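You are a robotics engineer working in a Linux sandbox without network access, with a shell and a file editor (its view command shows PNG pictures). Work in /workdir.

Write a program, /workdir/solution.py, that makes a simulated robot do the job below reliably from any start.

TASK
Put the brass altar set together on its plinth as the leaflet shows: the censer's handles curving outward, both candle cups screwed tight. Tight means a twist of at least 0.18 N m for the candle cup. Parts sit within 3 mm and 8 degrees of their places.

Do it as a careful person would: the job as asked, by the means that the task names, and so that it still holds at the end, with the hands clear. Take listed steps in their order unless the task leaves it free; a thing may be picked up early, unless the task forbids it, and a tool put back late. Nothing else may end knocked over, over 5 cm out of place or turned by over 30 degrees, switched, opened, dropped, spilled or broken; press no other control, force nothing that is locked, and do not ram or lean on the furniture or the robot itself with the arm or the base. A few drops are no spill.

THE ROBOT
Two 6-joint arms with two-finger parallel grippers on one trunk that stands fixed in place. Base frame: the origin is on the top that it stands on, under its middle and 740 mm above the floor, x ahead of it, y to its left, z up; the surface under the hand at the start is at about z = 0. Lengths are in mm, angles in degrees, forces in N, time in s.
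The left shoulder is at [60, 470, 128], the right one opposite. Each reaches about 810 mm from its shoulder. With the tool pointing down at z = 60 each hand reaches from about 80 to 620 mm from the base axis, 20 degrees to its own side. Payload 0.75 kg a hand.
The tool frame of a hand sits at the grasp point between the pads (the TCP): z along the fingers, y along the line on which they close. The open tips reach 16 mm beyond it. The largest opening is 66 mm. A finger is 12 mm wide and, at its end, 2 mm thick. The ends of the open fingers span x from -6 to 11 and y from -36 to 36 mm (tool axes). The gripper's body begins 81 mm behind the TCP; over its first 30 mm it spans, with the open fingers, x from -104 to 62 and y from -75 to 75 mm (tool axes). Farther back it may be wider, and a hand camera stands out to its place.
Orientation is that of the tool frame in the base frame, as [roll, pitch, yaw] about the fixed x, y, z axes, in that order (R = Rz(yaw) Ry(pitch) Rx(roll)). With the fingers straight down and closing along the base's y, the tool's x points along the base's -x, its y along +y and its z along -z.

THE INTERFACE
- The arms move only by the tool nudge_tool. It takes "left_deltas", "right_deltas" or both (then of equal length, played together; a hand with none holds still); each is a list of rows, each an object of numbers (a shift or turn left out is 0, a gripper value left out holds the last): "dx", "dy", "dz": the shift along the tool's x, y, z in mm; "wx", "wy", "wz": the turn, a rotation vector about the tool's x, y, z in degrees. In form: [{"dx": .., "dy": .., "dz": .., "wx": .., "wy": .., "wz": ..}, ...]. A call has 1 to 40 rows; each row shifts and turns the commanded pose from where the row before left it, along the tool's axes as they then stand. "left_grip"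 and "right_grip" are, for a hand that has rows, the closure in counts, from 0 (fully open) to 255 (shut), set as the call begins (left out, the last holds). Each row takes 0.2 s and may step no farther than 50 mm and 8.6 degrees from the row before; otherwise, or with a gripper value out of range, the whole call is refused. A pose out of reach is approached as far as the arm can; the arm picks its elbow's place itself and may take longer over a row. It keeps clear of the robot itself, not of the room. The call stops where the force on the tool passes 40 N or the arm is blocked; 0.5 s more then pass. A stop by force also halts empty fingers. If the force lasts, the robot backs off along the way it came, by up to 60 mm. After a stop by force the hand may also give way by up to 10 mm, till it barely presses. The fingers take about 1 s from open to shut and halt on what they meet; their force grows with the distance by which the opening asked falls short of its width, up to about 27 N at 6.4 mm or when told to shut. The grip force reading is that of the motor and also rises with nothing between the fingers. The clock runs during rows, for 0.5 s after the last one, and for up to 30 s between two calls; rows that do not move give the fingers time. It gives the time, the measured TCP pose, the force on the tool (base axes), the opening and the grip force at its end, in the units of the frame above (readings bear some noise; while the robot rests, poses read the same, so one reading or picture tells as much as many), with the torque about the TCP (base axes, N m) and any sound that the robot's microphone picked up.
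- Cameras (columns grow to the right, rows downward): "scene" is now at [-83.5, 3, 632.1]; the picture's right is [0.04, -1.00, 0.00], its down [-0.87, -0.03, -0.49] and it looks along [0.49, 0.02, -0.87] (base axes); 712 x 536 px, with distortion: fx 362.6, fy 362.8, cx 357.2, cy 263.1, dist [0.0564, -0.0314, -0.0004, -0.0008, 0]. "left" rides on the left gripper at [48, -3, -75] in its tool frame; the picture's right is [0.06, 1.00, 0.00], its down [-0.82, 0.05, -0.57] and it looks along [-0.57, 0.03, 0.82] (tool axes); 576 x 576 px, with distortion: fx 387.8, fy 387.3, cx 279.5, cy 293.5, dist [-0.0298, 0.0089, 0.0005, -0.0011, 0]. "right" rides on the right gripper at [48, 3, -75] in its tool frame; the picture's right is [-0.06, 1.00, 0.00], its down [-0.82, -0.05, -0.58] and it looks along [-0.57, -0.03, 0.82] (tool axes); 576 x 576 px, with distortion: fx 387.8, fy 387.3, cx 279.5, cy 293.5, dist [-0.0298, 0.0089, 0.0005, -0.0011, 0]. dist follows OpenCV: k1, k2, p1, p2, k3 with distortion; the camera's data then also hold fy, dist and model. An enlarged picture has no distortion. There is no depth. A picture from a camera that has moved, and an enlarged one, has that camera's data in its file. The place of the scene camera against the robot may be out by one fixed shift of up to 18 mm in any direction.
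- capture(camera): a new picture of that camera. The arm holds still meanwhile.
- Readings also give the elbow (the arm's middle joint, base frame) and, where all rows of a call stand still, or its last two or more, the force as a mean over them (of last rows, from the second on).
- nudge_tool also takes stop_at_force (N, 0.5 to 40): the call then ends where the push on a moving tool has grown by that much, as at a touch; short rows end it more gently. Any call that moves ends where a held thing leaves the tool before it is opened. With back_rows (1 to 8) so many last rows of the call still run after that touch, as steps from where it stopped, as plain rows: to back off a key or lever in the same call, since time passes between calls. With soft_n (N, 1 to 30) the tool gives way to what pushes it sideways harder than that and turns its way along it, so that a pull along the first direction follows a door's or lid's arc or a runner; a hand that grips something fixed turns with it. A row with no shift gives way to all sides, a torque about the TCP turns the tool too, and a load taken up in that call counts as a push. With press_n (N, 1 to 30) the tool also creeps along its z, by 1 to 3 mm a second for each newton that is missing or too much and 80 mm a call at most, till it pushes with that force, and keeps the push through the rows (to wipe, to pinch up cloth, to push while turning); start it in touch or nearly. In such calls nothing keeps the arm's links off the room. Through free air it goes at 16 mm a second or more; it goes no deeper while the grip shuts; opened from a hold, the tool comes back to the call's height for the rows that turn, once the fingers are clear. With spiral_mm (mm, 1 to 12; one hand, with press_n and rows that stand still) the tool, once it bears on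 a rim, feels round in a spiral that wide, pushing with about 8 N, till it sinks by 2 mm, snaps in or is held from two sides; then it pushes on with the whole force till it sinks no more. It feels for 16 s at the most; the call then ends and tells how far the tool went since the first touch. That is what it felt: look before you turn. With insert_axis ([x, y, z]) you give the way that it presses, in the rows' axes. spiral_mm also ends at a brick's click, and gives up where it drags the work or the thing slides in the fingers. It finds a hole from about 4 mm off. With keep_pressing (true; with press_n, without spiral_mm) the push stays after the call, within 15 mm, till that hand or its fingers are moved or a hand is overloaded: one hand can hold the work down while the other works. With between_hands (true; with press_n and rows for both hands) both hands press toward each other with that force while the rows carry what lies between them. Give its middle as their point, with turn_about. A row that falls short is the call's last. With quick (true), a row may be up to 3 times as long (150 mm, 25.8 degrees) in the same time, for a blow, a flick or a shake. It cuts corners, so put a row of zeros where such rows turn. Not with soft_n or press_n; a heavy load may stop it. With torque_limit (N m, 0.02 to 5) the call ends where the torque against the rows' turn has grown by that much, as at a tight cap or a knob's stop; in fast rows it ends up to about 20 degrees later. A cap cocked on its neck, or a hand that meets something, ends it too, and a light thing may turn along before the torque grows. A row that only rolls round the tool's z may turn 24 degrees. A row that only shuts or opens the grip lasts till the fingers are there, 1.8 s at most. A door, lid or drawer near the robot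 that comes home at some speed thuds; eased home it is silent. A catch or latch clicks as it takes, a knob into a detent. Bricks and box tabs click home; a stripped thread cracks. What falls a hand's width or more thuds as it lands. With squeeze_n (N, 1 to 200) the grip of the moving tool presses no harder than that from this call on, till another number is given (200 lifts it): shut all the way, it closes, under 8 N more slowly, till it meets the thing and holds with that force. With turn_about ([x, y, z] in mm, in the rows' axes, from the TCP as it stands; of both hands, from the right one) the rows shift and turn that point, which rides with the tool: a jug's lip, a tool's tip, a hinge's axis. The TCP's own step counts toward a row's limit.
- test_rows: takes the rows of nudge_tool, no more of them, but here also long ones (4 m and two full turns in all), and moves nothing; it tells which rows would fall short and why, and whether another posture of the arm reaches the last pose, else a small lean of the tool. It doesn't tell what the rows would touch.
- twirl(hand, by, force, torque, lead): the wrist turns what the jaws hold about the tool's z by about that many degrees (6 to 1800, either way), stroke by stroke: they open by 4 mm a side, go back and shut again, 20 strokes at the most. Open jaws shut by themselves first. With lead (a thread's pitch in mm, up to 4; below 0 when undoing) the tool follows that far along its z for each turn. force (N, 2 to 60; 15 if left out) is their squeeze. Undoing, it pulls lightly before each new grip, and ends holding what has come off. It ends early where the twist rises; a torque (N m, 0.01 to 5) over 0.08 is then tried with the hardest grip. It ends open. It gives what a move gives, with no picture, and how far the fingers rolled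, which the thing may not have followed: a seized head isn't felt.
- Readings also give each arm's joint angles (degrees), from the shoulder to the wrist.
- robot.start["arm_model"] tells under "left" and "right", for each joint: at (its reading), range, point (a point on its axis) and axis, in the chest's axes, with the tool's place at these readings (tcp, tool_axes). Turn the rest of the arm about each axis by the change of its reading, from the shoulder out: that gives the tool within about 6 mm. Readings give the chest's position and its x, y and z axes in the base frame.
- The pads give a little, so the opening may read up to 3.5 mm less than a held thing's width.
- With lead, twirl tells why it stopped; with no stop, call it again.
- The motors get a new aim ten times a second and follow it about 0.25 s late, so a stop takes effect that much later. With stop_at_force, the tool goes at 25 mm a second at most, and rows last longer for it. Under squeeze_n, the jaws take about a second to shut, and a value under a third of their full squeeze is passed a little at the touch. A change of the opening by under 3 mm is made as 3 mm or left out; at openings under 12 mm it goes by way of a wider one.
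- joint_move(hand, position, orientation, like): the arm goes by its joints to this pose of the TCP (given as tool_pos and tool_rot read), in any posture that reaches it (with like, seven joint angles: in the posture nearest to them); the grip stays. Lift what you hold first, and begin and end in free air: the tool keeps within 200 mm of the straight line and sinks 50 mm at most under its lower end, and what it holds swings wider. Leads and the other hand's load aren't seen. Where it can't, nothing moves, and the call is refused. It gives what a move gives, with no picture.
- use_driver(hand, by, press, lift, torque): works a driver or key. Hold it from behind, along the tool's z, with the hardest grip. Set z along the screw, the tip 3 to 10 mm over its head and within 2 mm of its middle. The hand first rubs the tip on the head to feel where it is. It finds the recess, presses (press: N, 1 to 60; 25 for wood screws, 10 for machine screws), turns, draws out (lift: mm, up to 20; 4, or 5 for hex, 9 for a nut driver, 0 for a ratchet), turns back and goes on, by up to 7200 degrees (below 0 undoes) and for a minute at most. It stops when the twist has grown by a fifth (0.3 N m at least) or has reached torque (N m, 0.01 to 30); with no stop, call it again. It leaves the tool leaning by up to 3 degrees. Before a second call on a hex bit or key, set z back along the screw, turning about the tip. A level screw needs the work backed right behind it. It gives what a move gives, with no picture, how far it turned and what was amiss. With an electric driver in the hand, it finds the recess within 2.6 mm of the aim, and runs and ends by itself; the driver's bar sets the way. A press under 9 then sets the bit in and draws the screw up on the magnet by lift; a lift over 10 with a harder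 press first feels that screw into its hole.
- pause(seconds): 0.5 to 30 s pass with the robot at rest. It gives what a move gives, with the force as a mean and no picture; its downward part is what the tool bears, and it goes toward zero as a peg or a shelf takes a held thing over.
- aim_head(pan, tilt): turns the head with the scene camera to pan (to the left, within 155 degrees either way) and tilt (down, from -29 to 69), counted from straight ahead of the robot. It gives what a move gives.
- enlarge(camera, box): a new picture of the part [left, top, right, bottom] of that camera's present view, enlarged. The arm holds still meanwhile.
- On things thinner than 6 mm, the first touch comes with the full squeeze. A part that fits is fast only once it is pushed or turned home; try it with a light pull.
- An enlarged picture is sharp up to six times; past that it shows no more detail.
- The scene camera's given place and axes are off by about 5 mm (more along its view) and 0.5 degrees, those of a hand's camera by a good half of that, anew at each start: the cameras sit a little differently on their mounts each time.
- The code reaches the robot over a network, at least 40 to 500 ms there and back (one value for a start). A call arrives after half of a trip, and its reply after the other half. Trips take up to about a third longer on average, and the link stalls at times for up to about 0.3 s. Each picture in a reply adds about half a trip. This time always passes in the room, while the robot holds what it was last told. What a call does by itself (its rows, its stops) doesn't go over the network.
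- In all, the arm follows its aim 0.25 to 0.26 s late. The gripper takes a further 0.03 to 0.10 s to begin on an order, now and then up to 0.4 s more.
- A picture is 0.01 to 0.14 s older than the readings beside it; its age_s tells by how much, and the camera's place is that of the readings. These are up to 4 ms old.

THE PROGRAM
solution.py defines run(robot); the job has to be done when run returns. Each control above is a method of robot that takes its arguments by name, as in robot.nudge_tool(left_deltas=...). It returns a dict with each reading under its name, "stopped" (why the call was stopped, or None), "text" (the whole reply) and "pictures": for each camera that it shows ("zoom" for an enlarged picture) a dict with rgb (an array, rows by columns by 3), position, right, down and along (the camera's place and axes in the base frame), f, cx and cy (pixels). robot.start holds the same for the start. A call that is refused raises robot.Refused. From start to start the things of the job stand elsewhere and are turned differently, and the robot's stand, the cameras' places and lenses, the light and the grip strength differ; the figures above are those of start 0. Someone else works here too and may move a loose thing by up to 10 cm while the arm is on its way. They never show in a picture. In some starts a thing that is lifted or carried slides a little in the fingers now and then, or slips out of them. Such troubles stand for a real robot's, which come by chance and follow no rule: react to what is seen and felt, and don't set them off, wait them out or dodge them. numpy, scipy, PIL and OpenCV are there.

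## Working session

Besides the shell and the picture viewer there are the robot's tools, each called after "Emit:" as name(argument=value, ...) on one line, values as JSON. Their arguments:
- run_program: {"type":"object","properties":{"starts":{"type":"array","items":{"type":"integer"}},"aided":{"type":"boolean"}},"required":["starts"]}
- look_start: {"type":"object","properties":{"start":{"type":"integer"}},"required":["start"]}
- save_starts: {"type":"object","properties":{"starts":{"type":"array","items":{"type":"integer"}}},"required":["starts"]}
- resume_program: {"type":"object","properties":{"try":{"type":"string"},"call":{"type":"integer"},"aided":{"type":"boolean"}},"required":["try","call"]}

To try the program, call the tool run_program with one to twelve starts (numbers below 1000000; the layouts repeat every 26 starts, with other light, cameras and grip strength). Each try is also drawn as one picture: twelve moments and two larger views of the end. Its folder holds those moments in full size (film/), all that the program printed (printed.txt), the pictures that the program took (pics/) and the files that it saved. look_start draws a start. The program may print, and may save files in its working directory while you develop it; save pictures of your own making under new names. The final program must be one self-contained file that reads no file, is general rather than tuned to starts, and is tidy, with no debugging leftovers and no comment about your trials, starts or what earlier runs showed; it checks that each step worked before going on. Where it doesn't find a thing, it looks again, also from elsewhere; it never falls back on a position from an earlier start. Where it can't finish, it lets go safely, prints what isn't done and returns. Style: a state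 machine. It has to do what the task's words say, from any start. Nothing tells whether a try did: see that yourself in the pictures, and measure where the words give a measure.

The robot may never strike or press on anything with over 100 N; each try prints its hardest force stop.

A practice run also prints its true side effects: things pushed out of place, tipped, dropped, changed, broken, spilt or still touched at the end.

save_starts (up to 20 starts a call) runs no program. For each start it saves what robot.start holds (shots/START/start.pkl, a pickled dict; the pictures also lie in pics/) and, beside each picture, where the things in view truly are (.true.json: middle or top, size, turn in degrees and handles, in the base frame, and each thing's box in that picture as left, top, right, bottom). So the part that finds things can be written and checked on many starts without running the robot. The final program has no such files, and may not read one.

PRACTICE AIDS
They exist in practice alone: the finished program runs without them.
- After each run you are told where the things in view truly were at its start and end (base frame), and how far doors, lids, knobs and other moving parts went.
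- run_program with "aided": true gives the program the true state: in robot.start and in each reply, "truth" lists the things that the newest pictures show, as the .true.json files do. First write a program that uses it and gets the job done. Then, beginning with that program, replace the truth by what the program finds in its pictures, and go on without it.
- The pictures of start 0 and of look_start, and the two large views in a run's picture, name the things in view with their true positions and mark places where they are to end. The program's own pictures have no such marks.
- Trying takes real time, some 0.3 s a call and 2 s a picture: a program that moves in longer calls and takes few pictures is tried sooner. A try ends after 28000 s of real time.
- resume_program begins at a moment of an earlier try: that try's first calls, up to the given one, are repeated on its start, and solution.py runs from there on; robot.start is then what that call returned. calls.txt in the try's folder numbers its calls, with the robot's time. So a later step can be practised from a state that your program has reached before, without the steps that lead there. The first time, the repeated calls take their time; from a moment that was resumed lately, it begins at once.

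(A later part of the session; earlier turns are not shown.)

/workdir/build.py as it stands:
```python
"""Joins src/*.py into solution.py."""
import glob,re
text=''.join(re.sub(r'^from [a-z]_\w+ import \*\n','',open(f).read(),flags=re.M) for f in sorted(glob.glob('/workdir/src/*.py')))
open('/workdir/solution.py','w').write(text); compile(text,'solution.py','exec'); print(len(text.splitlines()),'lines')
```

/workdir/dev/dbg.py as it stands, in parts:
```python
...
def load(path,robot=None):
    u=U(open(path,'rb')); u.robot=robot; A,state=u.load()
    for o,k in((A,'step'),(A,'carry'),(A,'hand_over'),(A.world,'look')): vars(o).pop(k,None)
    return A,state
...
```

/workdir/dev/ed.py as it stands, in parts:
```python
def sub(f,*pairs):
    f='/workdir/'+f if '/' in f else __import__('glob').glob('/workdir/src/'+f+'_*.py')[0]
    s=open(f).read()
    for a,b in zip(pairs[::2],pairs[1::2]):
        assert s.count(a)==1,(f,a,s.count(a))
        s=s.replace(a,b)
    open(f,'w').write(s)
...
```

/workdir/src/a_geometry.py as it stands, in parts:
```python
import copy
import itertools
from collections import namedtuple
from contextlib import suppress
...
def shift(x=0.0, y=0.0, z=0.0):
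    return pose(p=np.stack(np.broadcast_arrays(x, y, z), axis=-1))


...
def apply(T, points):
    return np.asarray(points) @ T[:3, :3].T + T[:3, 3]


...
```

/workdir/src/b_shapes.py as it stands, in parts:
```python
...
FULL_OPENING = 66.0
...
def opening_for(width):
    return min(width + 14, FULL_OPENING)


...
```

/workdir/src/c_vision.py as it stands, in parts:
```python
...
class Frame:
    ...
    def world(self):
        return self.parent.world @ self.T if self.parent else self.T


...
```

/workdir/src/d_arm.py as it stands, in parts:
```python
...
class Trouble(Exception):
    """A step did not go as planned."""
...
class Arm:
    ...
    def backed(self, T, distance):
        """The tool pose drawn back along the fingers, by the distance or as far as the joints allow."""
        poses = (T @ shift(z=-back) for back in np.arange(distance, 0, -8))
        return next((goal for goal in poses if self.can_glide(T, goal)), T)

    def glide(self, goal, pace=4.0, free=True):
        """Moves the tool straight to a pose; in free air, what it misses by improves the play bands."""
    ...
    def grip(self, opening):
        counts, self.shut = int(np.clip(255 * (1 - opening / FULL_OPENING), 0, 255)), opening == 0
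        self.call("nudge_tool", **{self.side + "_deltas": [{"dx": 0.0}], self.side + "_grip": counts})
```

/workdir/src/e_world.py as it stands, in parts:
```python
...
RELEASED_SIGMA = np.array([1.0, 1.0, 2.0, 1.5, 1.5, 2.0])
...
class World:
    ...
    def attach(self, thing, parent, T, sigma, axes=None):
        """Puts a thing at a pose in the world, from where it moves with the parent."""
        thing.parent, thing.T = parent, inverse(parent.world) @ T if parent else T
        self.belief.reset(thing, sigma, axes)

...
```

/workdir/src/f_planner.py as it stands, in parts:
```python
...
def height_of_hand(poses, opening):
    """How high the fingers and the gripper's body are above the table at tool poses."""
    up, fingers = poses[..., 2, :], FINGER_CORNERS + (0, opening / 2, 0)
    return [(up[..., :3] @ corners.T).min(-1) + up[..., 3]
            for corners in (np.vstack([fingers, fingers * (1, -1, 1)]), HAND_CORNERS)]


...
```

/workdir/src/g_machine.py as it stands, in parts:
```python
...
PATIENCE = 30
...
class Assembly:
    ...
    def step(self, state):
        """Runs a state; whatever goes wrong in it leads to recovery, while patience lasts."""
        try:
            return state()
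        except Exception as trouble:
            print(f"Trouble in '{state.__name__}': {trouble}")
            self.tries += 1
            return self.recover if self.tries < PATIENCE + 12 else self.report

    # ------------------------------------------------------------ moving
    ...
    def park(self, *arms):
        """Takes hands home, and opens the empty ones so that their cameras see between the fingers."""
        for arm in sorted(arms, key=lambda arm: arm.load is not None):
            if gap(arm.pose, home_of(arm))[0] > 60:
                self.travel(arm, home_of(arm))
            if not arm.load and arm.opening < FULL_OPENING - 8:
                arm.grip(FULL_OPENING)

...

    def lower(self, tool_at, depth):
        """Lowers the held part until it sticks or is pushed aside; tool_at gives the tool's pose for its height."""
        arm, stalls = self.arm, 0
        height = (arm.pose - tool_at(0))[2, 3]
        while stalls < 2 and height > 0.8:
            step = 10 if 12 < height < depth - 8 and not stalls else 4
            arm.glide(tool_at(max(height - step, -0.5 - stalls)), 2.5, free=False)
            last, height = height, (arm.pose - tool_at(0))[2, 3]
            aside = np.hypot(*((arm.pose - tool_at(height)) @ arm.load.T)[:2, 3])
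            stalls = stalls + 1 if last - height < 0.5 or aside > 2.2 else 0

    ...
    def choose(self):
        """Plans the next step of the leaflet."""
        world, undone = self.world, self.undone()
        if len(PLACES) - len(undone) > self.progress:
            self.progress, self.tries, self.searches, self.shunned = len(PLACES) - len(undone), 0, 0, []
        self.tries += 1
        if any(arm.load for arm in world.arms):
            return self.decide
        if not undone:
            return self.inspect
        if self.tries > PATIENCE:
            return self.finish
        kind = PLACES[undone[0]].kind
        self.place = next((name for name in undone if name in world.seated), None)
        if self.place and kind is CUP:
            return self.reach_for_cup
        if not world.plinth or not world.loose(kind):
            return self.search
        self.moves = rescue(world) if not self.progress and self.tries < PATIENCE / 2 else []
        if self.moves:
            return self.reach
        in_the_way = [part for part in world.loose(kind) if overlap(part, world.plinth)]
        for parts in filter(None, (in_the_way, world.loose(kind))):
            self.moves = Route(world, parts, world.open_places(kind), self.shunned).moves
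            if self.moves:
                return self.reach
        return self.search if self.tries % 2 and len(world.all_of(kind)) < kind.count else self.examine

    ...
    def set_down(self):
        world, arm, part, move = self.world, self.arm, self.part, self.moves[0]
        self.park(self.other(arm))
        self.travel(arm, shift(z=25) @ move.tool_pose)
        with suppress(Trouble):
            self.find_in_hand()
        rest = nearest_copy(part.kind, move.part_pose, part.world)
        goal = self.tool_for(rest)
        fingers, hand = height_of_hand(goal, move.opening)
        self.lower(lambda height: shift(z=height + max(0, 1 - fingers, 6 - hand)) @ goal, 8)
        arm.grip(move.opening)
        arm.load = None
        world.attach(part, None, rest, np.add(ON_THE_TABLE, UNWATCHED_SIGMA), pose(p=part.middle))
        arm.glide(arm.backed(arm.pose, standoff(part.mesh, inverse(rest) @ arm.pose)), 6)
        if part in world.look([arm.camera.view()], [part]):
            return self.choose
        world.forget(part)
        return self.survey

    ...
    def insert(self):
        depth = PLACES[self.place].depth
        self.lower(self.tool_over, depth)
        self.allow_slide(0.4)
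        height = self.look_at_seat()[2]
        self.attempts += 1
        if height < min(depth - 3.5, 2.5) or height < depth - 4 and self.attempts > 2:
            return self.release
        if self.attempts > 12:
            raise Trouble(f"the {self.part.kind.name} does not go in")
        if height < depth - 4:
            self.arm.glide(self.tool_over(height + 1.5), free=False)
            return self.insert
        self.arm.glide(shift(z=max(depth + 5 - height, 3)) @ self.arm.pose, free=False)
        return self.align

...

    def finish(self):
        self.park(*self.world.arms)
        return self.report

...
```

```bash
cd /workdir && cat src/f_planner.py
```

```text
from e_world import *


# ---------------------------------------------------------------- room to move

# The robot itself keeps a hand this far from its arm's base and from the camera's pole.
SHY_OF_ROBOT = 23.0
HAND_CORNERS = HAND.vertices
FINGER_CORNERS = np.vstack([mesh.vertices for mesh in (FINGER_ENDS[0], FINGER_ROOTS[0])])


def height_of_hand(poses, opening):
    """How high the fingers and the gripper's body are above the table at tool poses."""
    up, fingers = poses[..., 2, :], FINGER_CORNERS + (0, opening / 2, 0)
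    return [(up[..., :3] @ corners.T).min(-1) + up[..., 3]
            for corners in (np.vstack([fingers, fingers * (1, -1, 1)]), HAND_CORNERS)]


def home_of(arm):
    """Where an idle hand waits: out of the way, with its camera on the middle of the table."""
    y = arm.shoulder[1, 3]
    return shift(300, y, 280) @ spin("z", -78 * np.sign(y)) @ spin("y", 168)


class Room:
    """Tells how much room an arm has among everything else."""

    def __init__(self, world, arm, ignoring=(), adding=()):
        self.arm = arm
        ignoring = [arm.load, *arm.bodies[1:], *ignoring]
        points = np.vstack([apply(body.world, body.mesh.cloud) for body in (*world.bodies, *adding) if body not in ignoring])
        self.points = points[points[:, 2] > 1.5]
        self.tree = KDTree(self.points, balanced_tree=False)
        self.robot_points = np.vstack([apply(arm.shoulder, ARM_BASE.sparse), CAMERA_POLE.mesh.sparse])

    def near(self, T, middle, radius):
        found = self.tree.query_ball_point(apply(T, middle), radius, return_sorted=False)
        return apply(inverse(T), self.points[found])

    def at(self, T, closed, opened):
        """The room, up to 30 mm, of the fingers between two openings and of the rest of the arm."""
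        fingers, hand = height_of_hand(T, opened)
        fingers = min(fingers, finger_distances(self.near(T, (0, 0, -30), 100), closed, opened).min(initial=30))
        hand = min(hand, hand_distances(self.near(T, (-20, 0, -125), 135)).min(initial=30))
        hand = min(hand, hand_distances(apply(inverse(T), self.robot_points)).min() - SHY_OF_ROBOT)
        forearm = apply(self.arm.linkage.poses(self.arm.solve(T))[1], np.linspace((0, 0, 0), (0, 0, FOREARM + 20), 9))
        return fingers, min(hand, self.tree.query(forearm, distance_upper_bound=90)[0].min() - 50)

    def in_transit(self, T):
        """The least room of the fingers as they are, the arm and what it holds."""
        fingers, hand = self.at(T, self.arm.opening, self.arm.opening)
        room, load = min(fingers, hand - 5), self.arm.load
        if load:
            points = apply(T @ load.T, load.mesh.sparse)
            room = min(room, points[:, 2].min(), self.tree.query(points, distance_upper_bound=32)[0].min() - 2)
        return room

    def penalty(self, poses, closed, opened):
        """The cost of how near the hand comes to things at the poses, as it opens or closes."""
        fingers, hand = np.min([self.at(T, closed, opened) for T in poses], axis=0)
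        if fingers < 0.8 or hand < 0:
            return np.inf
        return max(0, 1.5 - fingers / 4) ** 2 + max(0, 2 - hand / 12) ** 2 + (hand < 7) * (27 - hand)

    def way_out(self, T):
        """Where the hand is to lift what it has taken: straight up, unless that is tight and a slant leaves more room."""
        def spare(direction):
            return min(self.in_transit(pose(p=direction * far) @ T) - far / 6 for far in range(12, 61, 12))

        if spare(UP) > 0:
            return shift(z=25) @ T
        slants = [(spin("z", yaw) @ spin("y", lean))[:3, 2] for lean in (25, 50, 72) for yaw in range(0, 360, 45)]
        slants = [direction for direction in slants if self.arm.can_glide(T, pose(p=direction * 45) @ T)]
        return pose(p=max([UP] + slants, key=lambda direction: spare(direction) + 3 * direction[2]) * 45) @ T

    def raised(self, T, height):
        """Readings for the pose lifted to a height, drawn in, pushed out or turned as far as the arm needs."""
        joints, outward = self.arm.solve(T), unit((T[:3, 3] - self.arm.shoulder[:3, 3]) * (1, 1, 0))
        options = self.arm.solve(pose(p=np.outer([0, -20, 20, -40, 40, -70, -110], outward) + UP * (height - T[2, 3])) @ T)
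        options = joints + (options - joints + 180) % 360 - 180
        return np.clip(options[np.argmin(np.maximum(strain(options), 1.5))], *JOINT_LIMITS)

    def way(self, start, goal, margin):
        """The readings at the corners of the lowest clear way between two tool poses, or None."""
        ends = self.arm.solve(np.array([start, goal]))
        rooms = [self.in_transit(T) - 1.5 for T in (start, goal)]
        low, high = sorted((start[2, 3], goal[2, 3]))
        for height in [low, *(high + rise for rise in (0, 30, 60, 100, 150, 210))]:
            corners = [ends[0], *(self.raised(T, height) for T in (start, goal) if T[2, 3] < height - 1), ends[1]]
            poses = self.arm.linkage.poses(self.arm.sweep(corners, 12, ease=False))[2]
            tapers = [room + margin * gap(poses, T)[0] / 90 for room, T in zip(rooms, (start, goal))]
            needed = np.minimum(margin, np.minimum(*tapers))
            order = np.argsort(np.arange(len(poses)) % 5, kind="stable")
            if all(self.in_transit(poses[k]) >= needed[k] for k in order):
                return corners
        return None


# ---------------------------------------------------------------- choosing grasps

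TAKE, SEAT, SET_DOWN, OFFER, RECEIVE = "take", "seat", "set down", "offer", "receive"
HOVER, SHORT_DROP = 12.0, 2.0
# A hand that leans farther than this hides the seat from the other cameras.
CLEAR_VIEW = 40.0
# Handles and cups are light enough to be turned into line by pads that close on them askew.
SKEWS = [pose(p=PINCH - 2 * UP) @ from_twist((0, 0, 0, 13 * x, 0, 13 * z)) @ pose(p=-PINCH)
         for x, z in itertools.product((-1, 0, 1), repeat=2)]
SWIVELS = {HANDLE: (-50, -25, 25, 50), CUP: (-22, 22)}
Move = namedtuple("Move", "action arm subject part_pose tool_pose width opening")
Stroke = namedtuple("Stroke", "arm grasp first middle last")


def standoff(mesh, grasp):
    """How far the open hand stays back from a grasp so as to be clear of the part and see it."""
    return float(np.clip(FINGERTIP + 14 - apply(inverse(grasp), mesh.vertices)[:, 2].min(), 45, 95))


def free_spots(world, part, count=10):
    """Places on the table, between the arms, that leave room for a part and a hand."""
    bodies = [body for body in world.things + [CAMERA_POLE] if body is not part]
    tree = KDTree(np.vstack([apply(body.world, body.mesh.cloud)[:, :2] for body in bodies]))
    grid = np.mgrid[100:480:15, -330:331:15].reshape(2, -1).T.astype(float)
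    room = tree.query(grid)[0] - np.linalg.norm(part.mesh.high[:2])
    merit = np.where(room > 28, np.minimum(room, 70) - np.abs(grid[:, 1]) / 8 - np.abs(grid[:, 0] - 230) / 10, -np.inf)
    spots = []
    while len(spots) < count and np.isfinite(merit.max()):
        spots.append(grid[merit.argmax()])
        merit[np.linalg.norm(grid - spots[-1], axis=1) < 90] = -np.inf
    return np.reshape(spots, (-1, 2))


def way_to_let_go(world, arm):
    """A move that sets the held part down as it hangs, or None."""
    room, part, opening, moves = Room(world, arm), arm.load, opening_for(arm.opening), []
    for spot, yaw in itertools.product(free_spots(world, part), range(0, 360, 30)):
        T = spin("z", yaw) @ arm.pose
        fingers, hand = height_of_hand(T, opening)
        lowest = min(apply(T @ part.T, part.mesh.vertices)[:, 2].min(), fingers - 2, hand - 9)
        T = shift(*spot - apply(T @ part.T, part.mesh.middle)[:2], -lowest) @ T
        cost = strain(arm.solve(np.array([T, shift(z=25) @ T]))).max() + room.penalty([T], arm.opening, opening)
        moves.append((cost, Move(SET_DOWN, arm, None, T @ part.T, T, arm.opening, opening)))
    cost, move = min(moves, key=lambda pair: pair[0], default=(np.inf, None))
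    return move if np.isfinite(cost) else None


def best_stroke(world, cup):
    """The arm, the grasp and the range of clockwise turns that do best for screwing a cup on, or None."""
    point, width = CUP.pinches[0].point, CUP.pinches[0].width
    grasps = [pose(p=np.negative(point)) @ T for T in CUP.grasps.poses if T[2, 2] < -0.6 and T[1, 1] > 0]
    turns, best, best_merit = np.arange(720, 0, -10), None, 0
    for arm, other in itertools.permutations(world.arms):
        room = Room(world, arm, [cup] + other.bodies[1:])
        for grasp in grasps:
            tools = pose(p=apply(cup.world, point)) @ spin("z", turns[:36]) @ grasp
            rooms = (room.at(T, width, opening_for(width)) if cost < 1.3 else (0, 0)
                     for T, cost in zip(tools, strain(arm.solve(tools))))
            free = [fingers > 6 and hand > 14 for fingers, hand in rooms] * 2
            for clear, run in itertools.groupby(zip(free, turns), key=lambda pair: pair[0]):
                run = [turn for _, turn in run][:25]
                merit, middle = clear * (run[0] - run[-1]) * grasp[2, 2] ** 2, run[len(run) // 2]
                entry = arm.solve(tools[(720 - middle) // 10 % 36] @ shift(z=-45))
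                if merit > best_merit and run[0] - run[-1] >= 30 and np.isfinite(strain(entry)):
                    best, best_merit = Stroke(arm, grasp, run[0], middle, run[-1]), merit
    return best


class Route:
    """The cheapest chain of moves that brings one of some parts to one of some places, or else to a free spot.

    It is a shortest path in a graph whose nodes are holds and resting poses. An edge's cost is at first
    hopeful; the room that the hand has is only measured for the edges of the best chain so far."""

    GOAL, START = 0, 1

    def __init__(self, world, parts, places, shunned=(), foreseen=()):
        self.world, self.parts, self.kind, self.shunned, self.foreseen = world, parts, parts[0].kind, shunned, foreseen
        self.grasps, self.nodes, self.batches, self.rooms = self.kind.grasps, 2, [], {}
        holder = next((arm for arm in world.arms if arm.load is parts[0]), None)
        if holder:
            held = inverse(parts[0].T)
            like = self.nearest_grasp(held)
            self.grasps = Grasps(*(np.r_[known, [new]] for known, new in zip(self.grasps, (
                self.turn @ held, self.grasps.widths[like], 0))))
        every = np.arange(len(self.grasps.poses))
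        self.holds = {arm: self.new_nodes(len(every)) for arm in world.arms}
        if holder:
            self.holds[holder][-1] = self.START
        for arm, holds in self.holds.items():
            for part in [] if holder else parts:
                self.link(TAKE, arm, part, part.world @ self.kind.copies[:, None], every, self.START, holds)
            for name in places:
                self.link(SEAT, arm, name, world.seat(name) @ self.kind.copies[:, None], every, holds, self.GOAL)
        self.cost, self.moves = self.search()
        if self.cost > 4:
            self.link_regrasps(every, self.kind.steady, final=not places)
            if places:
                self.link_handovers(like if holder else None)
            if self.kind is HANDLE and not holder:
                self.link_skews(every, [0])
            self.cost, self.moves = self.search()
        if self.cost > 12 and self.kind.fallen:
            self.link_regrasps(every, self.kind.fallen, final=False)
            if not holder:
                self.link_skews(every, SWIVELS.get(self.kind, []))
            self.cost, self.moves = self.search()

    def nearest_grasp(self, held):
        """The listed grasp most like the one that the hand has; the part's symmetry may turn it."""
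        distance, angle = gap(self.kind.copies[:, None] @ held, self.grasps.poses)
        turn, like = np.unravel_index(np.argmin(distance + angle), angle.shape)
        self.turn = self.kind.copies[turn]
        return like

    def new_nodes(self, count):
        self.nodes += count
        return np.arange(self.nodes - count, self.nodes)

    def link(self, action, arm, subject, part_poses, grasps, sources, targets, extra=0.0, wider=0.0):
        """Adds an edge for each pose of the part and grasp that the arm can reach; tells which those are."""
        tools = part_poses @ self.grasps.poses[grasps]
        shape = tools.shape[:-2]
        chosen = tools[..., 2, 2] < (0.35 if action in (OFFER, RECEIVE) else -0.3)
        if action in (TAKE, RECEIVE):
            chosen &= grasps < len(self.kind.grasps.poses)
        tools, part_poses = tools[chosen], np.broadcast_to(part_poses, shape + (4, 4))[chosen]
        grasps, sources, targets, extra = (np.broadcast_to(v, shape)[chosen] for v in (grasps, sources, targets, extra))
        rise = PLACES[subject].depth + HOVER if action == SEAT else 25
        costs = np.max([strain(arm.solve(T)) for T in (tools, tools @ shift(z=-50), shift(z=rise) @ tools)], axis=0)
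        lean = angle_between(tools[:, :3, 2], -UP)
        costs = costs + 0.3 + extra + (lean / (120 if action in (OFFER, RECEIVE) else 45)) ** 2
        costs += (action in (TAKE, RECEIVE)) * self.grasps.costs[grasps]
        costs += (action == SEAT) * (np.maximum(lean - CLEAR_VIEW, 0) / 18) ** 2
        fingers, hand = height_of_hand(tools, opening_for(self.grasps.widths.max()))
        costs[(fingers < -5) | (hand < 7)] = np.inf
        for shunned in self.shunned:
            if shunned.action == action and shunned.arm is arm:
                distance, angle = gap(tools, shunned.tool_pose)
                costs += 2.0 * ((distance < 25) & (angle < 25))
        kept = np.isfinite(costs)
        self.batches.append(dict(action=action, arm=arm, subject=subject, wider=wider, part_poses=part_poses[kept],
                                 grasps=grasps[kept], sources=sources[kept], targets=targets[kept],
                                 costs=costs[kept], judged=set()))
        chosen[chosen] = kept
        return chosen

    def link_skews(self, every, swivels):
        """Edges that take a part askew; their pose of the part is the one that it gets in the hand.

        A skew turns the hand a little about its own axes; a swivel turns it about the vertical and opens it wider."""
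        poses, opening = self.grasps.poses, opening_for(self.grasps.widths.max())
        for (arm, holds), part, skew, swivel in itertools.product(self.holds.items(), self.parts, SKEWS, swivels):
            tools = part.world @ self.kind.copies[:, None] @ poses @ skew
            pinches = (tools @ pose(p=PINCH))[..., :3, 3]
            tools = pose(p=pinches) @ spin("z", swivel) @ pose(p=-pinches) @ tools
            lift = np.clip(1.3 - height_of_hand(tools, opening)[0], 0, 2)
            self.link(TAKE, arm, part, shift(z=lift) @ tools @ inverse(poses), every, self.START, holds,
                      1.5 + lift / 2 + abs(swivel) / 12, abs(swivel) / 2)

    def link_regrasps(self, every, rests, final):
        """Edges that set the part down on the table and, unless that is final, take it again."""
        rests = np.array([spin("z", yaw) @ rest for rest in rests
                          for yaw in range(0, 360 // len(self.kind.copies) if abs(rest[2, 2]) > 0.99 else 360, 30)])
        spots = free_spots(self.world, self.parts[0])
        poses = (shift(spots[:, :1], spots[:, 1:]) @ rests).reshape(-1, 1, 1, 4, 4) @ self.kind.copies[:, None]
        level = np.abs((poses @ self.grasps.poses)[..., 2, 1]) < 0.26
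        station, turn, grasps = np.nonzero(level)
        nodes, poses = self.new_nodes(len(poses))[station], poses[station, turn, 0]
        for arm, holds in self.holds.items():
            self.link(SET_DOWN, arm, None, poses, grasps, holds[grasps], self.GOAL if final else nodes, 2.0)
            self.link(TAKE, arm, None, poses, grasps, nodes, holds[grasps])

    def link_handovers(self, like):
        """Edges that pass the part from hand to hand."""
        if self.kind.handovers is None:
            return
        gives, takes, turns, costs = self.kind.handovers
        if like is not None:
            pairs = np.r_[np.arange(len(gives)), np.flatnonzero(gives == like)]
            gives = np.r_[gives, np.full(len(pairs) - len(gives), len(self.grasps.poses) - 1)]
            takes, turns, costs = takes[pairs], turns[pairs], costs[pairs]
        poses = np.array([pose(p=point) @ spin("z", yaw) @ spin("x", tilt) @ spin("y", nod)
                          for point in ((190, 0, 170), (200, 0, 240)) for yaw in range(0, 360, 30)
                          for tilt in (-60, -30, 0, 30, 60) for nod in (-45, 0, 45)])
        offers, pair_offer = np.unique(gives, return_inverse=True)
        for giver, taker in itertools.permutations(self.world.arms):
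            nodes = self.new_nodes(len(poses) * len(offers)).reshape(len(poses), -1)
            possible = self.link(OFFER, giver, None, poses[:, None], offers, self.holds[giver][offers], nodes, 2.5)
            station, pair = np.nonzero(possible[:, pair_offer])
            self.link(RECEIVE, taker, None, poses[station] @ turns[pair], takes[pair],
                      nodes[station, pair_offer[pair]], self.holds[taker][takes[pair]], costs[pair])

    def move(self, batch, k):
        T, grasp = batch["part_poses"][k], batch["grasps"][k]
        width = self.grasps.widths[grasp]
        return Move(batch["action"], batch["arm"], batch["subject"], T, T @ self.grasps.poses[grasp], width,
                    opening_for(width + batch["wider"]))

    def penalty(self, move):
        """What the nearness of other things adds to a move's cost."""
        moved = move.subject if move.action == TAKE and move.subject else self.parts[0] if len(self.parts) == 1 else None
        if (move.arm, moved) not in self.rooms:
            others = [body for arm in self.world.arms if arm is not move.arm for body in arm.bodies[1:]]
            self.rooms[move.arm, moved] = Room(self.world, move.arm, [moved] + others, self.foreseen)
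        poses = [shift(z=SHORT_DROP * (move.action == SET_DOWN)) @ move.tool_pose @ shift(z=-back) for back in (0, 20, 45)]
        if move.action == SEAT:
            poses.append(shift(z=PLACES[move.subject].depth / 2 + HOVER) @ move.tool_pose)
        return self.rooms[move.arm, moved].penalty(poses, move.width, move.opening)

    def search(self):
        """The cost and the moves of the best chain whose edges have all been judged."""
        if not self.batches:
            return np.inf, []
        sources, targets, costs = (np.concatenate([b[key] for b in self.batches]) for key in ("sources", "targets", "costs"))
        firsts = np.cumsum([0] + [len(batch["costs"]) for batch in self.batches])
        order = np.argsort(sources, kind="stable")
        nodes, starts = np.unique(sources[order], return_index=True)
        leaving = dict(zip(nodes, np.split(order, starts[1:])))
        for _ in range(1500 if len(order) else 0):
            to_go = np.full(self.nodes, np.inf)
            to_go[self.GOAL] = 0
            ranked_costs, ranked_targets = costs[order], targets[order]
            for _ in range(8):
                to_go[nodes] = np.minimum.reduceat(ranked_costs + to_go[ranked_targets], starts)
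            if np.isinf(to_go[self.START]):
                break
            chain, node = [], self.START
            while node != self.GOAL:
                edge = leaving[node][np.argmin(costs[leaving[node]] + to_go[targets[leaving[node]]])]
                number = np.searchsorted(firsts, edge, side="right") - 1
                chain.append((edge, self.batches[number], edge - firsts[number]))
                node = targets[edge]
            hopeful = [(edge, batch, k) for edge, batch, k in chain if k not in batch["judged"]]
            for edge, batch, k in hopeful:
                batch["judged"].add(k)
                costs[edge] = batch["costs"][k] = costs[edge] + self.penalty(self.move(batch, k))
            if sum(costs[edge] for edge, _, _ in chain) < to_go[self.START] + 0.15:
                return to_go[self.START], [self.move(batch, k) for _, batch, k in chain]
        return np.inf, []


def rescue(world):
    """The moves that bring to a free spot a part which the growing set would hem in, if there is one."""
    seats = {None: world.plinth.world}
    for name, place in PLACES.items():
        seats[name] = seats[place.bearer] @ place.seat
    for part in world.loose():
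        if np.all(np.abs(apply(inverse(world.plinth.world), part.middle)) < PLINTH.mesh.high + 110):
            foreseen = [Body(place.kind.mesh, seats[name]) for name, place in PLACES.items()
                        if PARTS.index(place.kind) <= PARTS.index(part.kind)]
            now, later = Route(world, [part], []), Route(world, [part], [], foreseen=foreseen)
            if later.cost > max(now.cost + 1.5, 6):
                return now.moves
    return []
```

```bash
cd /workdir/dev && cat ed.py && python - <<'E'
from ed import *
sub('a','import copy\nimport itertools\n','''"""Puts the brass altar set together on its plinth, in the order of the leaflet.

Each kind of thing has a small 3D model. Fitting the models' edges to the pictures keeps up one belief about where
the things are and about the errors of the arms and the cameras. A planner chooses the grasps, with a hand-over or
a set-down on the way where one grasp will not do. The state machine, Assembly, stands at the end of the file:

    begin -> survey -> calibrate -> survey -> choose
    choose -> reach -> grasp -> decide                  takes a part
    decide -> carry -> align -> insert -> release       seats it
    decide -> hand_over | set_down                      changes the grasp first
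    choose -> reach_for_cup -> screw -> leave_cup       screws a cup tight
    choose -> search | examine -> survey                looks again for a part
    choose -> inspect | give_up -> report               ends
    any state in trouble -> recover -> survey
"""

import copy
import itertools
''')
sub('g','''            return self.recover if self.tries < PATIENCE + 12 else self.report
''','''            overdue = self.tries - PATIENCE
            return self.recover if overdue < 12 else self.give_up if overdue < 15 else self.report
''','''            return self.finish
''','''            return self.give_up
''','''    def finish(self):
        self.park(*self.world.arms)
''','''    def give_up(self):
        """Takes the hands home. A part that is still held is first lowered on the spot until it rests on something."""
        arm = self.arm
        if arm and arm.load:
            drop = min(apply(arm.load.world, arm.load.mesh.vertices)[:, 2].min(), *height_of_hand(arm.pose, FULL_OPENING))
            goal = shift(z=-drop) @ arm.pose
            self.lower(lambda height: shift(z=height) @ goal, drop)
            arm.grip(opening_for(arm.opening))
            self.world.attach(arm.load, None, arm.load.world, RELEASED_SIGMA)
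            arm.load = None
            arm.glide(arm.backed(arm.pose, 50), 6)
        self.park(*self.world.arms)
''')
E
python lint.py x; grep -n "finish" ../src/*.py; ls ../runs/029_start130/snap | head -20 | tr '\n' ' '; grep -n "reach\|decide" ../runs/029_start130/trace.txt | head -8
```

```text
def sub(f,*pairs):
    f='/workdir/'+f if '/' in f else __import__('glob').glob('/workdir/src/'+f+'_*.py')[0]
    s=open(f).read()
    for a,b in zip(pairs[::2],pairs[1::2]):
        assert s.count(a)==1,(f,a,s.count(a))
        s=s.replace(a,b)
    open(f,'w').write(s)
def between(f,a,b,new):
    f='/workdir/'+f if '/' in f else __import__('glob').glob('/workdir/src/'+f+'_*.py')[0]
    s=open(f).read(); assert s.count(a)==1,(a,s.count(a)); i=s.index(a); j=s.index(b,i) if b else len(s)
    open(f,'w').write(s[:i]+new+s[j:])
undefined set()
no attr set()
unused [] []
long []
0000_begin.pkl 0013_survey.pkl 0030_calibrate.pkl 0033_calibrate.pkl 0036_calibrate.pkl 0039_calibrate.pkl 0044_calibrate.pkl 0047_calibrate.pkl 0050_survey.pkl 0054_choose.pkl 0054_reach.pkl 0059_grasp.pkl 0069_carry.pkl 0069_decide.pkl 0071_align.pkl 0083_insert.pkl 0088_release.pkl 0093_choose.pkl 0093_reach.pkl 0102_grasp.pkl 38:[54 115s 193r] reach take:l0 seat:l0 second foot
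48:[69 150s 217r] decide 
64:[93 182s 260r] reach take:r10 seat:r10 first foot
74:[113 222s 289r] decide 
90:[136 254s 330r] reach take:l0 seat:l0 stand
100:[158 294s 359r] decide 
116:[181 326s 406r] reach take:l10 seat:l10 bowl
126:[197 354s 429r] decide 
```

```bash
cd /workdir/dev && python - <<'E'
from ed import *
sub('g','self.lower(lambda height: shift(z=height) @ goal, drop)','self.lower(lambda height: shift(z=height) @ goal, 0)')
E
cat > ../solution.py <<'E'
import sys; sys.path.insert(0,'/workdir/dev')
import dbg
def hook(A):
    A.tries=41; A.arm.glide(dbg.shift(z=80)@A.arm.pose)
    def broken(): raise dbg.Trouble('test')
    A.broken=broken
    return 'broken'
def run(robot): dbg.run(robot,snap='029_start130/snap/0069_decide*',hook=hook,quiet=12)
E
```

```text
(no output)
```

Emit:
resume_program(try="029_start130", call=69)

```text
start 130: the program ran to its end; ended at 211 s after 27 calls; force stops 0; side effects: none; picture: runs/030_start130/film.png
truly, at the start (base frame, mm): altar plinth middle [420.0, 100.0, 15.0], turned -90.0 degrees; censer stand middle [151.0, 304.0, 19.0], turned 72.0 degrees; censer bowl middle [212.0, 77.0, 36.0], turned 46.0 degrees; censer lid middle [416.0, 400.0, 31.0], turned -174.0 degrees; censer handle middle [522.0, -101.0, 6.0], turned 143.0 degrees; candlestick foot middle [538.0, 372.0, 55.0], turned -16.0 degrees; candlestick stem middle [325.0, 80.0, 28.0], turned 75.0 degrees; drip dish middle [69.0, 273.0, 8.0], turned -179.0 degrees; censer handle middle [112.0, -69.0, 6.0], turned 169.0 degrees; candlestick foot middle [265.0, -203.0, 55.0], turned 44.0 degrees; candlestick stem middle [273.0, -77.0, 28.0], turned 18.0 degrees; drip dish middle [257.0, -318.0, 8.0], turned -73.0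 degrees; candle cup middle [340.0, 326.0, 13.0], turned -150.0 degrees; candle cup middle [389.0, -239.0, 13.0], turned -123.0 degrees; handle block middle [465.0, -180.0, 12.0], turned -90.0 degrees; altar set leaflet middle [659.0, 61.0, 133.0], turned -90.0 degrees
truly, at the end (base frame, mm): altar plinth middle [420.0, 100.0, 15.0], turned -90.0 degrees; censer stand middle [151.0, 304.0, 19.0], turned 72.0 degrees; censer bowl middle [212.0, 77.0, 36.0], turned 46.0 degrees; censer lid middle [416.0, 400.0, 31.0], turned -174.0 degrees; censer handle middle [522.0, -101.0, 6.0], turned 143.0 degrees; candlestick foot middle [534.0, 374.0, 55.0], turned -16.0 degrees; candlestick stem middle [325.0, 80.0, 28.0], turned 75.0 degrees; drip dish middle [69.0, 273.0, 8.0], turned -179.0 degrees; censer handle middle [112.0, -69.0, 6.0], turned 169.0 degrees; candlestick foot middle [265.0, -203.0, 55.0], turned 44.0 degrees; candlestick stem middle [273.0, -77.0, 28.0], turned 18.0 degrees; drip dish middle [257.0, -318.0, 8.0], turned -73.0 degrees; candle cup middle [340.0, 326.0, 13.0], turned -150.0 degrees; candle cup middle [389.0, -239.0, 13.0], turned -123.0 degrees; handle block middle [465.0, -180.0, 12.0], turned -90.0 degrees
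!70:broken:test
      push [1.3 -0.0 -4.0] miss [-1.3 0.9 -1.6] F [0.9 -0.1 2.3]
      push [1.3 -0.9 -4.0] miss [-1.4 0.6 -0.5] F [1.3 -1.5 2.4]
      push [1.4 -0.6 -4.0] miss [-1.7 0.8 -1.0] F [1.6 0.1 2.8]
      push [1.7 -0.8 -4.0] miss [-2.1 0.6 -0.7] F [1.5 0.4 2.6]
      push [2.1 -0.6 -4.0] miss [-2.1 0.3 -1.3] F [-1.0 -0.1 0.7]
      push [2.1 -0.3 -4.0] miss [-0.7 0.7 -0.8] F [2.4 -0.1 2.1]
      push [0.7 -0.7 -4.0] miss [-0.9 -0.2 -0.5] F [1.6 0.0 2.4]
      push [0.9 0.2 -4.0] miss [-1.9 0.7 -1.1] F [1.5 -0.8 1.9]
      push [1.9 -0.7 -4.0] miss [-1.4 0.6 -1.0] F [0.4 0.2 1.9]
      push [1.4 -0.6 -4.0] miss [-1.4 0.6 -0.7] F [0.3 -1.0 5.0]
[96 211s 40r] report
Not done: first foot, second foot, stand, bowl, lid, first handle, second handle, first stem, second stem, first dish, second dish, first cup, second cup
```

```bash
cd /workdir/dev && cat > t101.py <<'E'
"""How far the hand sank in each set_down, and the last pushes."""
import glob,sys,re,numpy as np
for tag in sys.argv[1:]:
  for run in sorted(glob.glob('/workdir/runs/'+tag+'*')):
    cur=None; out=[]
    for l in open(run+'/trace.txt'):
        if l.startswith('['):
            if cur: out.append(cur)
            cur=[l.split()[0][1:]+' '+l.split()[5],[]] if '] set_down' in l else None
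        elif cur and 'push' in l: cur[1].append([float(x) for x in re.findall(r'-?\d+\.\d',l)])
    for n,p in out:
        if p:
            p=np.array(p); print(run.split('/')[-1],n,'sank %.1f'%-(p[:,2]+p[:,5]).sum(),'last push %.1f miss z %.1f aside %.1f %.1f Fz %.1f'%(p[-1,2],p[-1,5],*np.hypot(p[-2:,3],p[-2:,4]),p[-1,8]))
E
python t101.py 026 027 029
```

```text
026_start21 274 :r10 sank 14.8 last push -4.0 miss z -4.8 aside 2.8 3.3 Fz 0.6
026_start21 1097 :r14 sank 26.0 last push -3.3 miss z 0.0 aside 1.3 1.0 Fz 4.7
026_start21 1261 :r11 sank 21.2 last push -3.9 miss z -0.7 aside 0.8 0.9 Fz 4.0
026_start24 657 :l5 sank 24.8 last push -3.5 miss z -0.4 aside 0.9 1.2 Fz 9.1
026_start25 629 :l9 sank 13.6 last push -4.0 miss z -2.6 aside 3.2 2.4 Fz 2.9
026_start29 157 :l21 sank 25.1 last push -4.0 miss z -0.7 aside 1.5 1.8 Fz 4.8
026_start29 641 :l24 sank 24.6 last push -3.1 miss z 1.2 aside 1.2 1.5 Fz 3.0
026_start38 272 :r10 sank 17.2 last push -4.0 miss z -0.7 aside 1.5 1.0 Fz 7.2
026_start38 325 :r10 sank 20.1 last push -4.0 miss z -3.2 aside 1.6 2.6 Fz 5.9
027_start114 963 :r5 sank 22.8 last push -1.4 miss z 0.8 aside 0.4 0.4 Fz 12.7
027_start115 358 :r1 sank 21.6 last push -1.6 miss z 0.6 aside 0.9 0.6 Fz 3.2
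027_start115 958 :l1 sank 24.9 last push -4.0 miss z 0.9 aside 0.9 0.7 Fz 4.6
027_start116 208 :r7 sank 23.6 last push -4.0 miss z -3.6 aside 1.8 2.1 Fz 0.8
027_start116 1109 :r10 sank 24.0 last push -2.6 miss z 1.2 aside 1.4 1.1 Fz 3.6
027_start121 71 :l6 sank 23.4 last push -3.9 miss z -1.6 aside 1.7 0.7 Fz 3.8
027_start122 1002 :l34 sank 22.1 last push -3.8 miss z -0.4 aside 0.6 1.3 Fz 11.1
027_start124 347 :r11 sank 20.2 last push -3.3 miss z -0.3 aside 0.9 0.6 Fz 3.9
029_start131 458 :l0 sank 24.2 last push -3.8 miss z 0.4 aside 0.9 0.8 Fz 10.1
029_start131 963 :l4 sank 25.0 last push -3.6 miss z 3.1 aside 2.0 1.1 Fz 1.3
029_start132 69 :l21 sank 22.1 last push -2.2 miss z 2.2 aside 1.3 0.9 Fz 13.4
029_start134 405 :r2 sank 24.7 last push -3.3 miss z -0.1 aside 1.0 2.0 Fz 1.5
029_start135 72 :l13 sank 21.0 last push -4.0 miss z 0.6 aside 0.6 0.8 Fz 4.2
029_start135 1102 :l3 sank 22.2 last push -2.4 miss z 2.4 aside 0.9 0.8 Fz 12.0
029_start136 374 :r1 sank 20.8 last push -1.5 miss z 0.9 aside 0.5 0.9 Fz -2.3
029_start146 385 :r12 sank 25.6 last push -3.3 miss z 0.6 aside 1.7 1.4 Fz 7.4
029_start148 925 :l35 sank 22.8 last push -3.2 miss z 0.9 aside 1.9 0.5 Fz 4.4
029_start149 927 :r4 sank 24.7 last push -1.3 miss z 1.3 aside 0.7 0.9 Fz 13.0
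```

```bash
cd /workdir/dev && python - <<'E'
from ed import *
sub('g','def lower(self, tool_at, depth):','def lower(self, tool_at, depth=0, leeway=5.0):',
 'aside > 2.2 else 0','aside > leeway else 0',
 'self.lower(lambda height: shift(z=height) @ goal, 0)','self.lower(lambda height: shift(z=height) @ goal)',
 '6 - hand)) @ goal, 8)','6 - hand)) @ goal)',
 'self.lower(self.tool_over, depth)','self.lower(self.tool_over, depth, leeway=2.2)')
E
python lint.py x; cd .. && rm -rf old/src_031 && cp -r src old/src_031 && python build.py && cp solution.py old/solution_031.py && grep -n "import\|open(" solution.py | head -20 && python -c "
import time; t=time.time(); import solution; print('import %.1fs'%(time.time()-t))"
```

```text
undefined set()
no attr set()
unused [] []
long []
2377 lines
17:import copy
18:import itertools
19:from collections import namedtuple
20:from contextlib import suppress
21:from functools import cached_property
23:import cv2
24:import numpy as np
25:from scipy.spatial import KDTree
26:from scipy.spatial.transform import Rotation
import 0.3s
```

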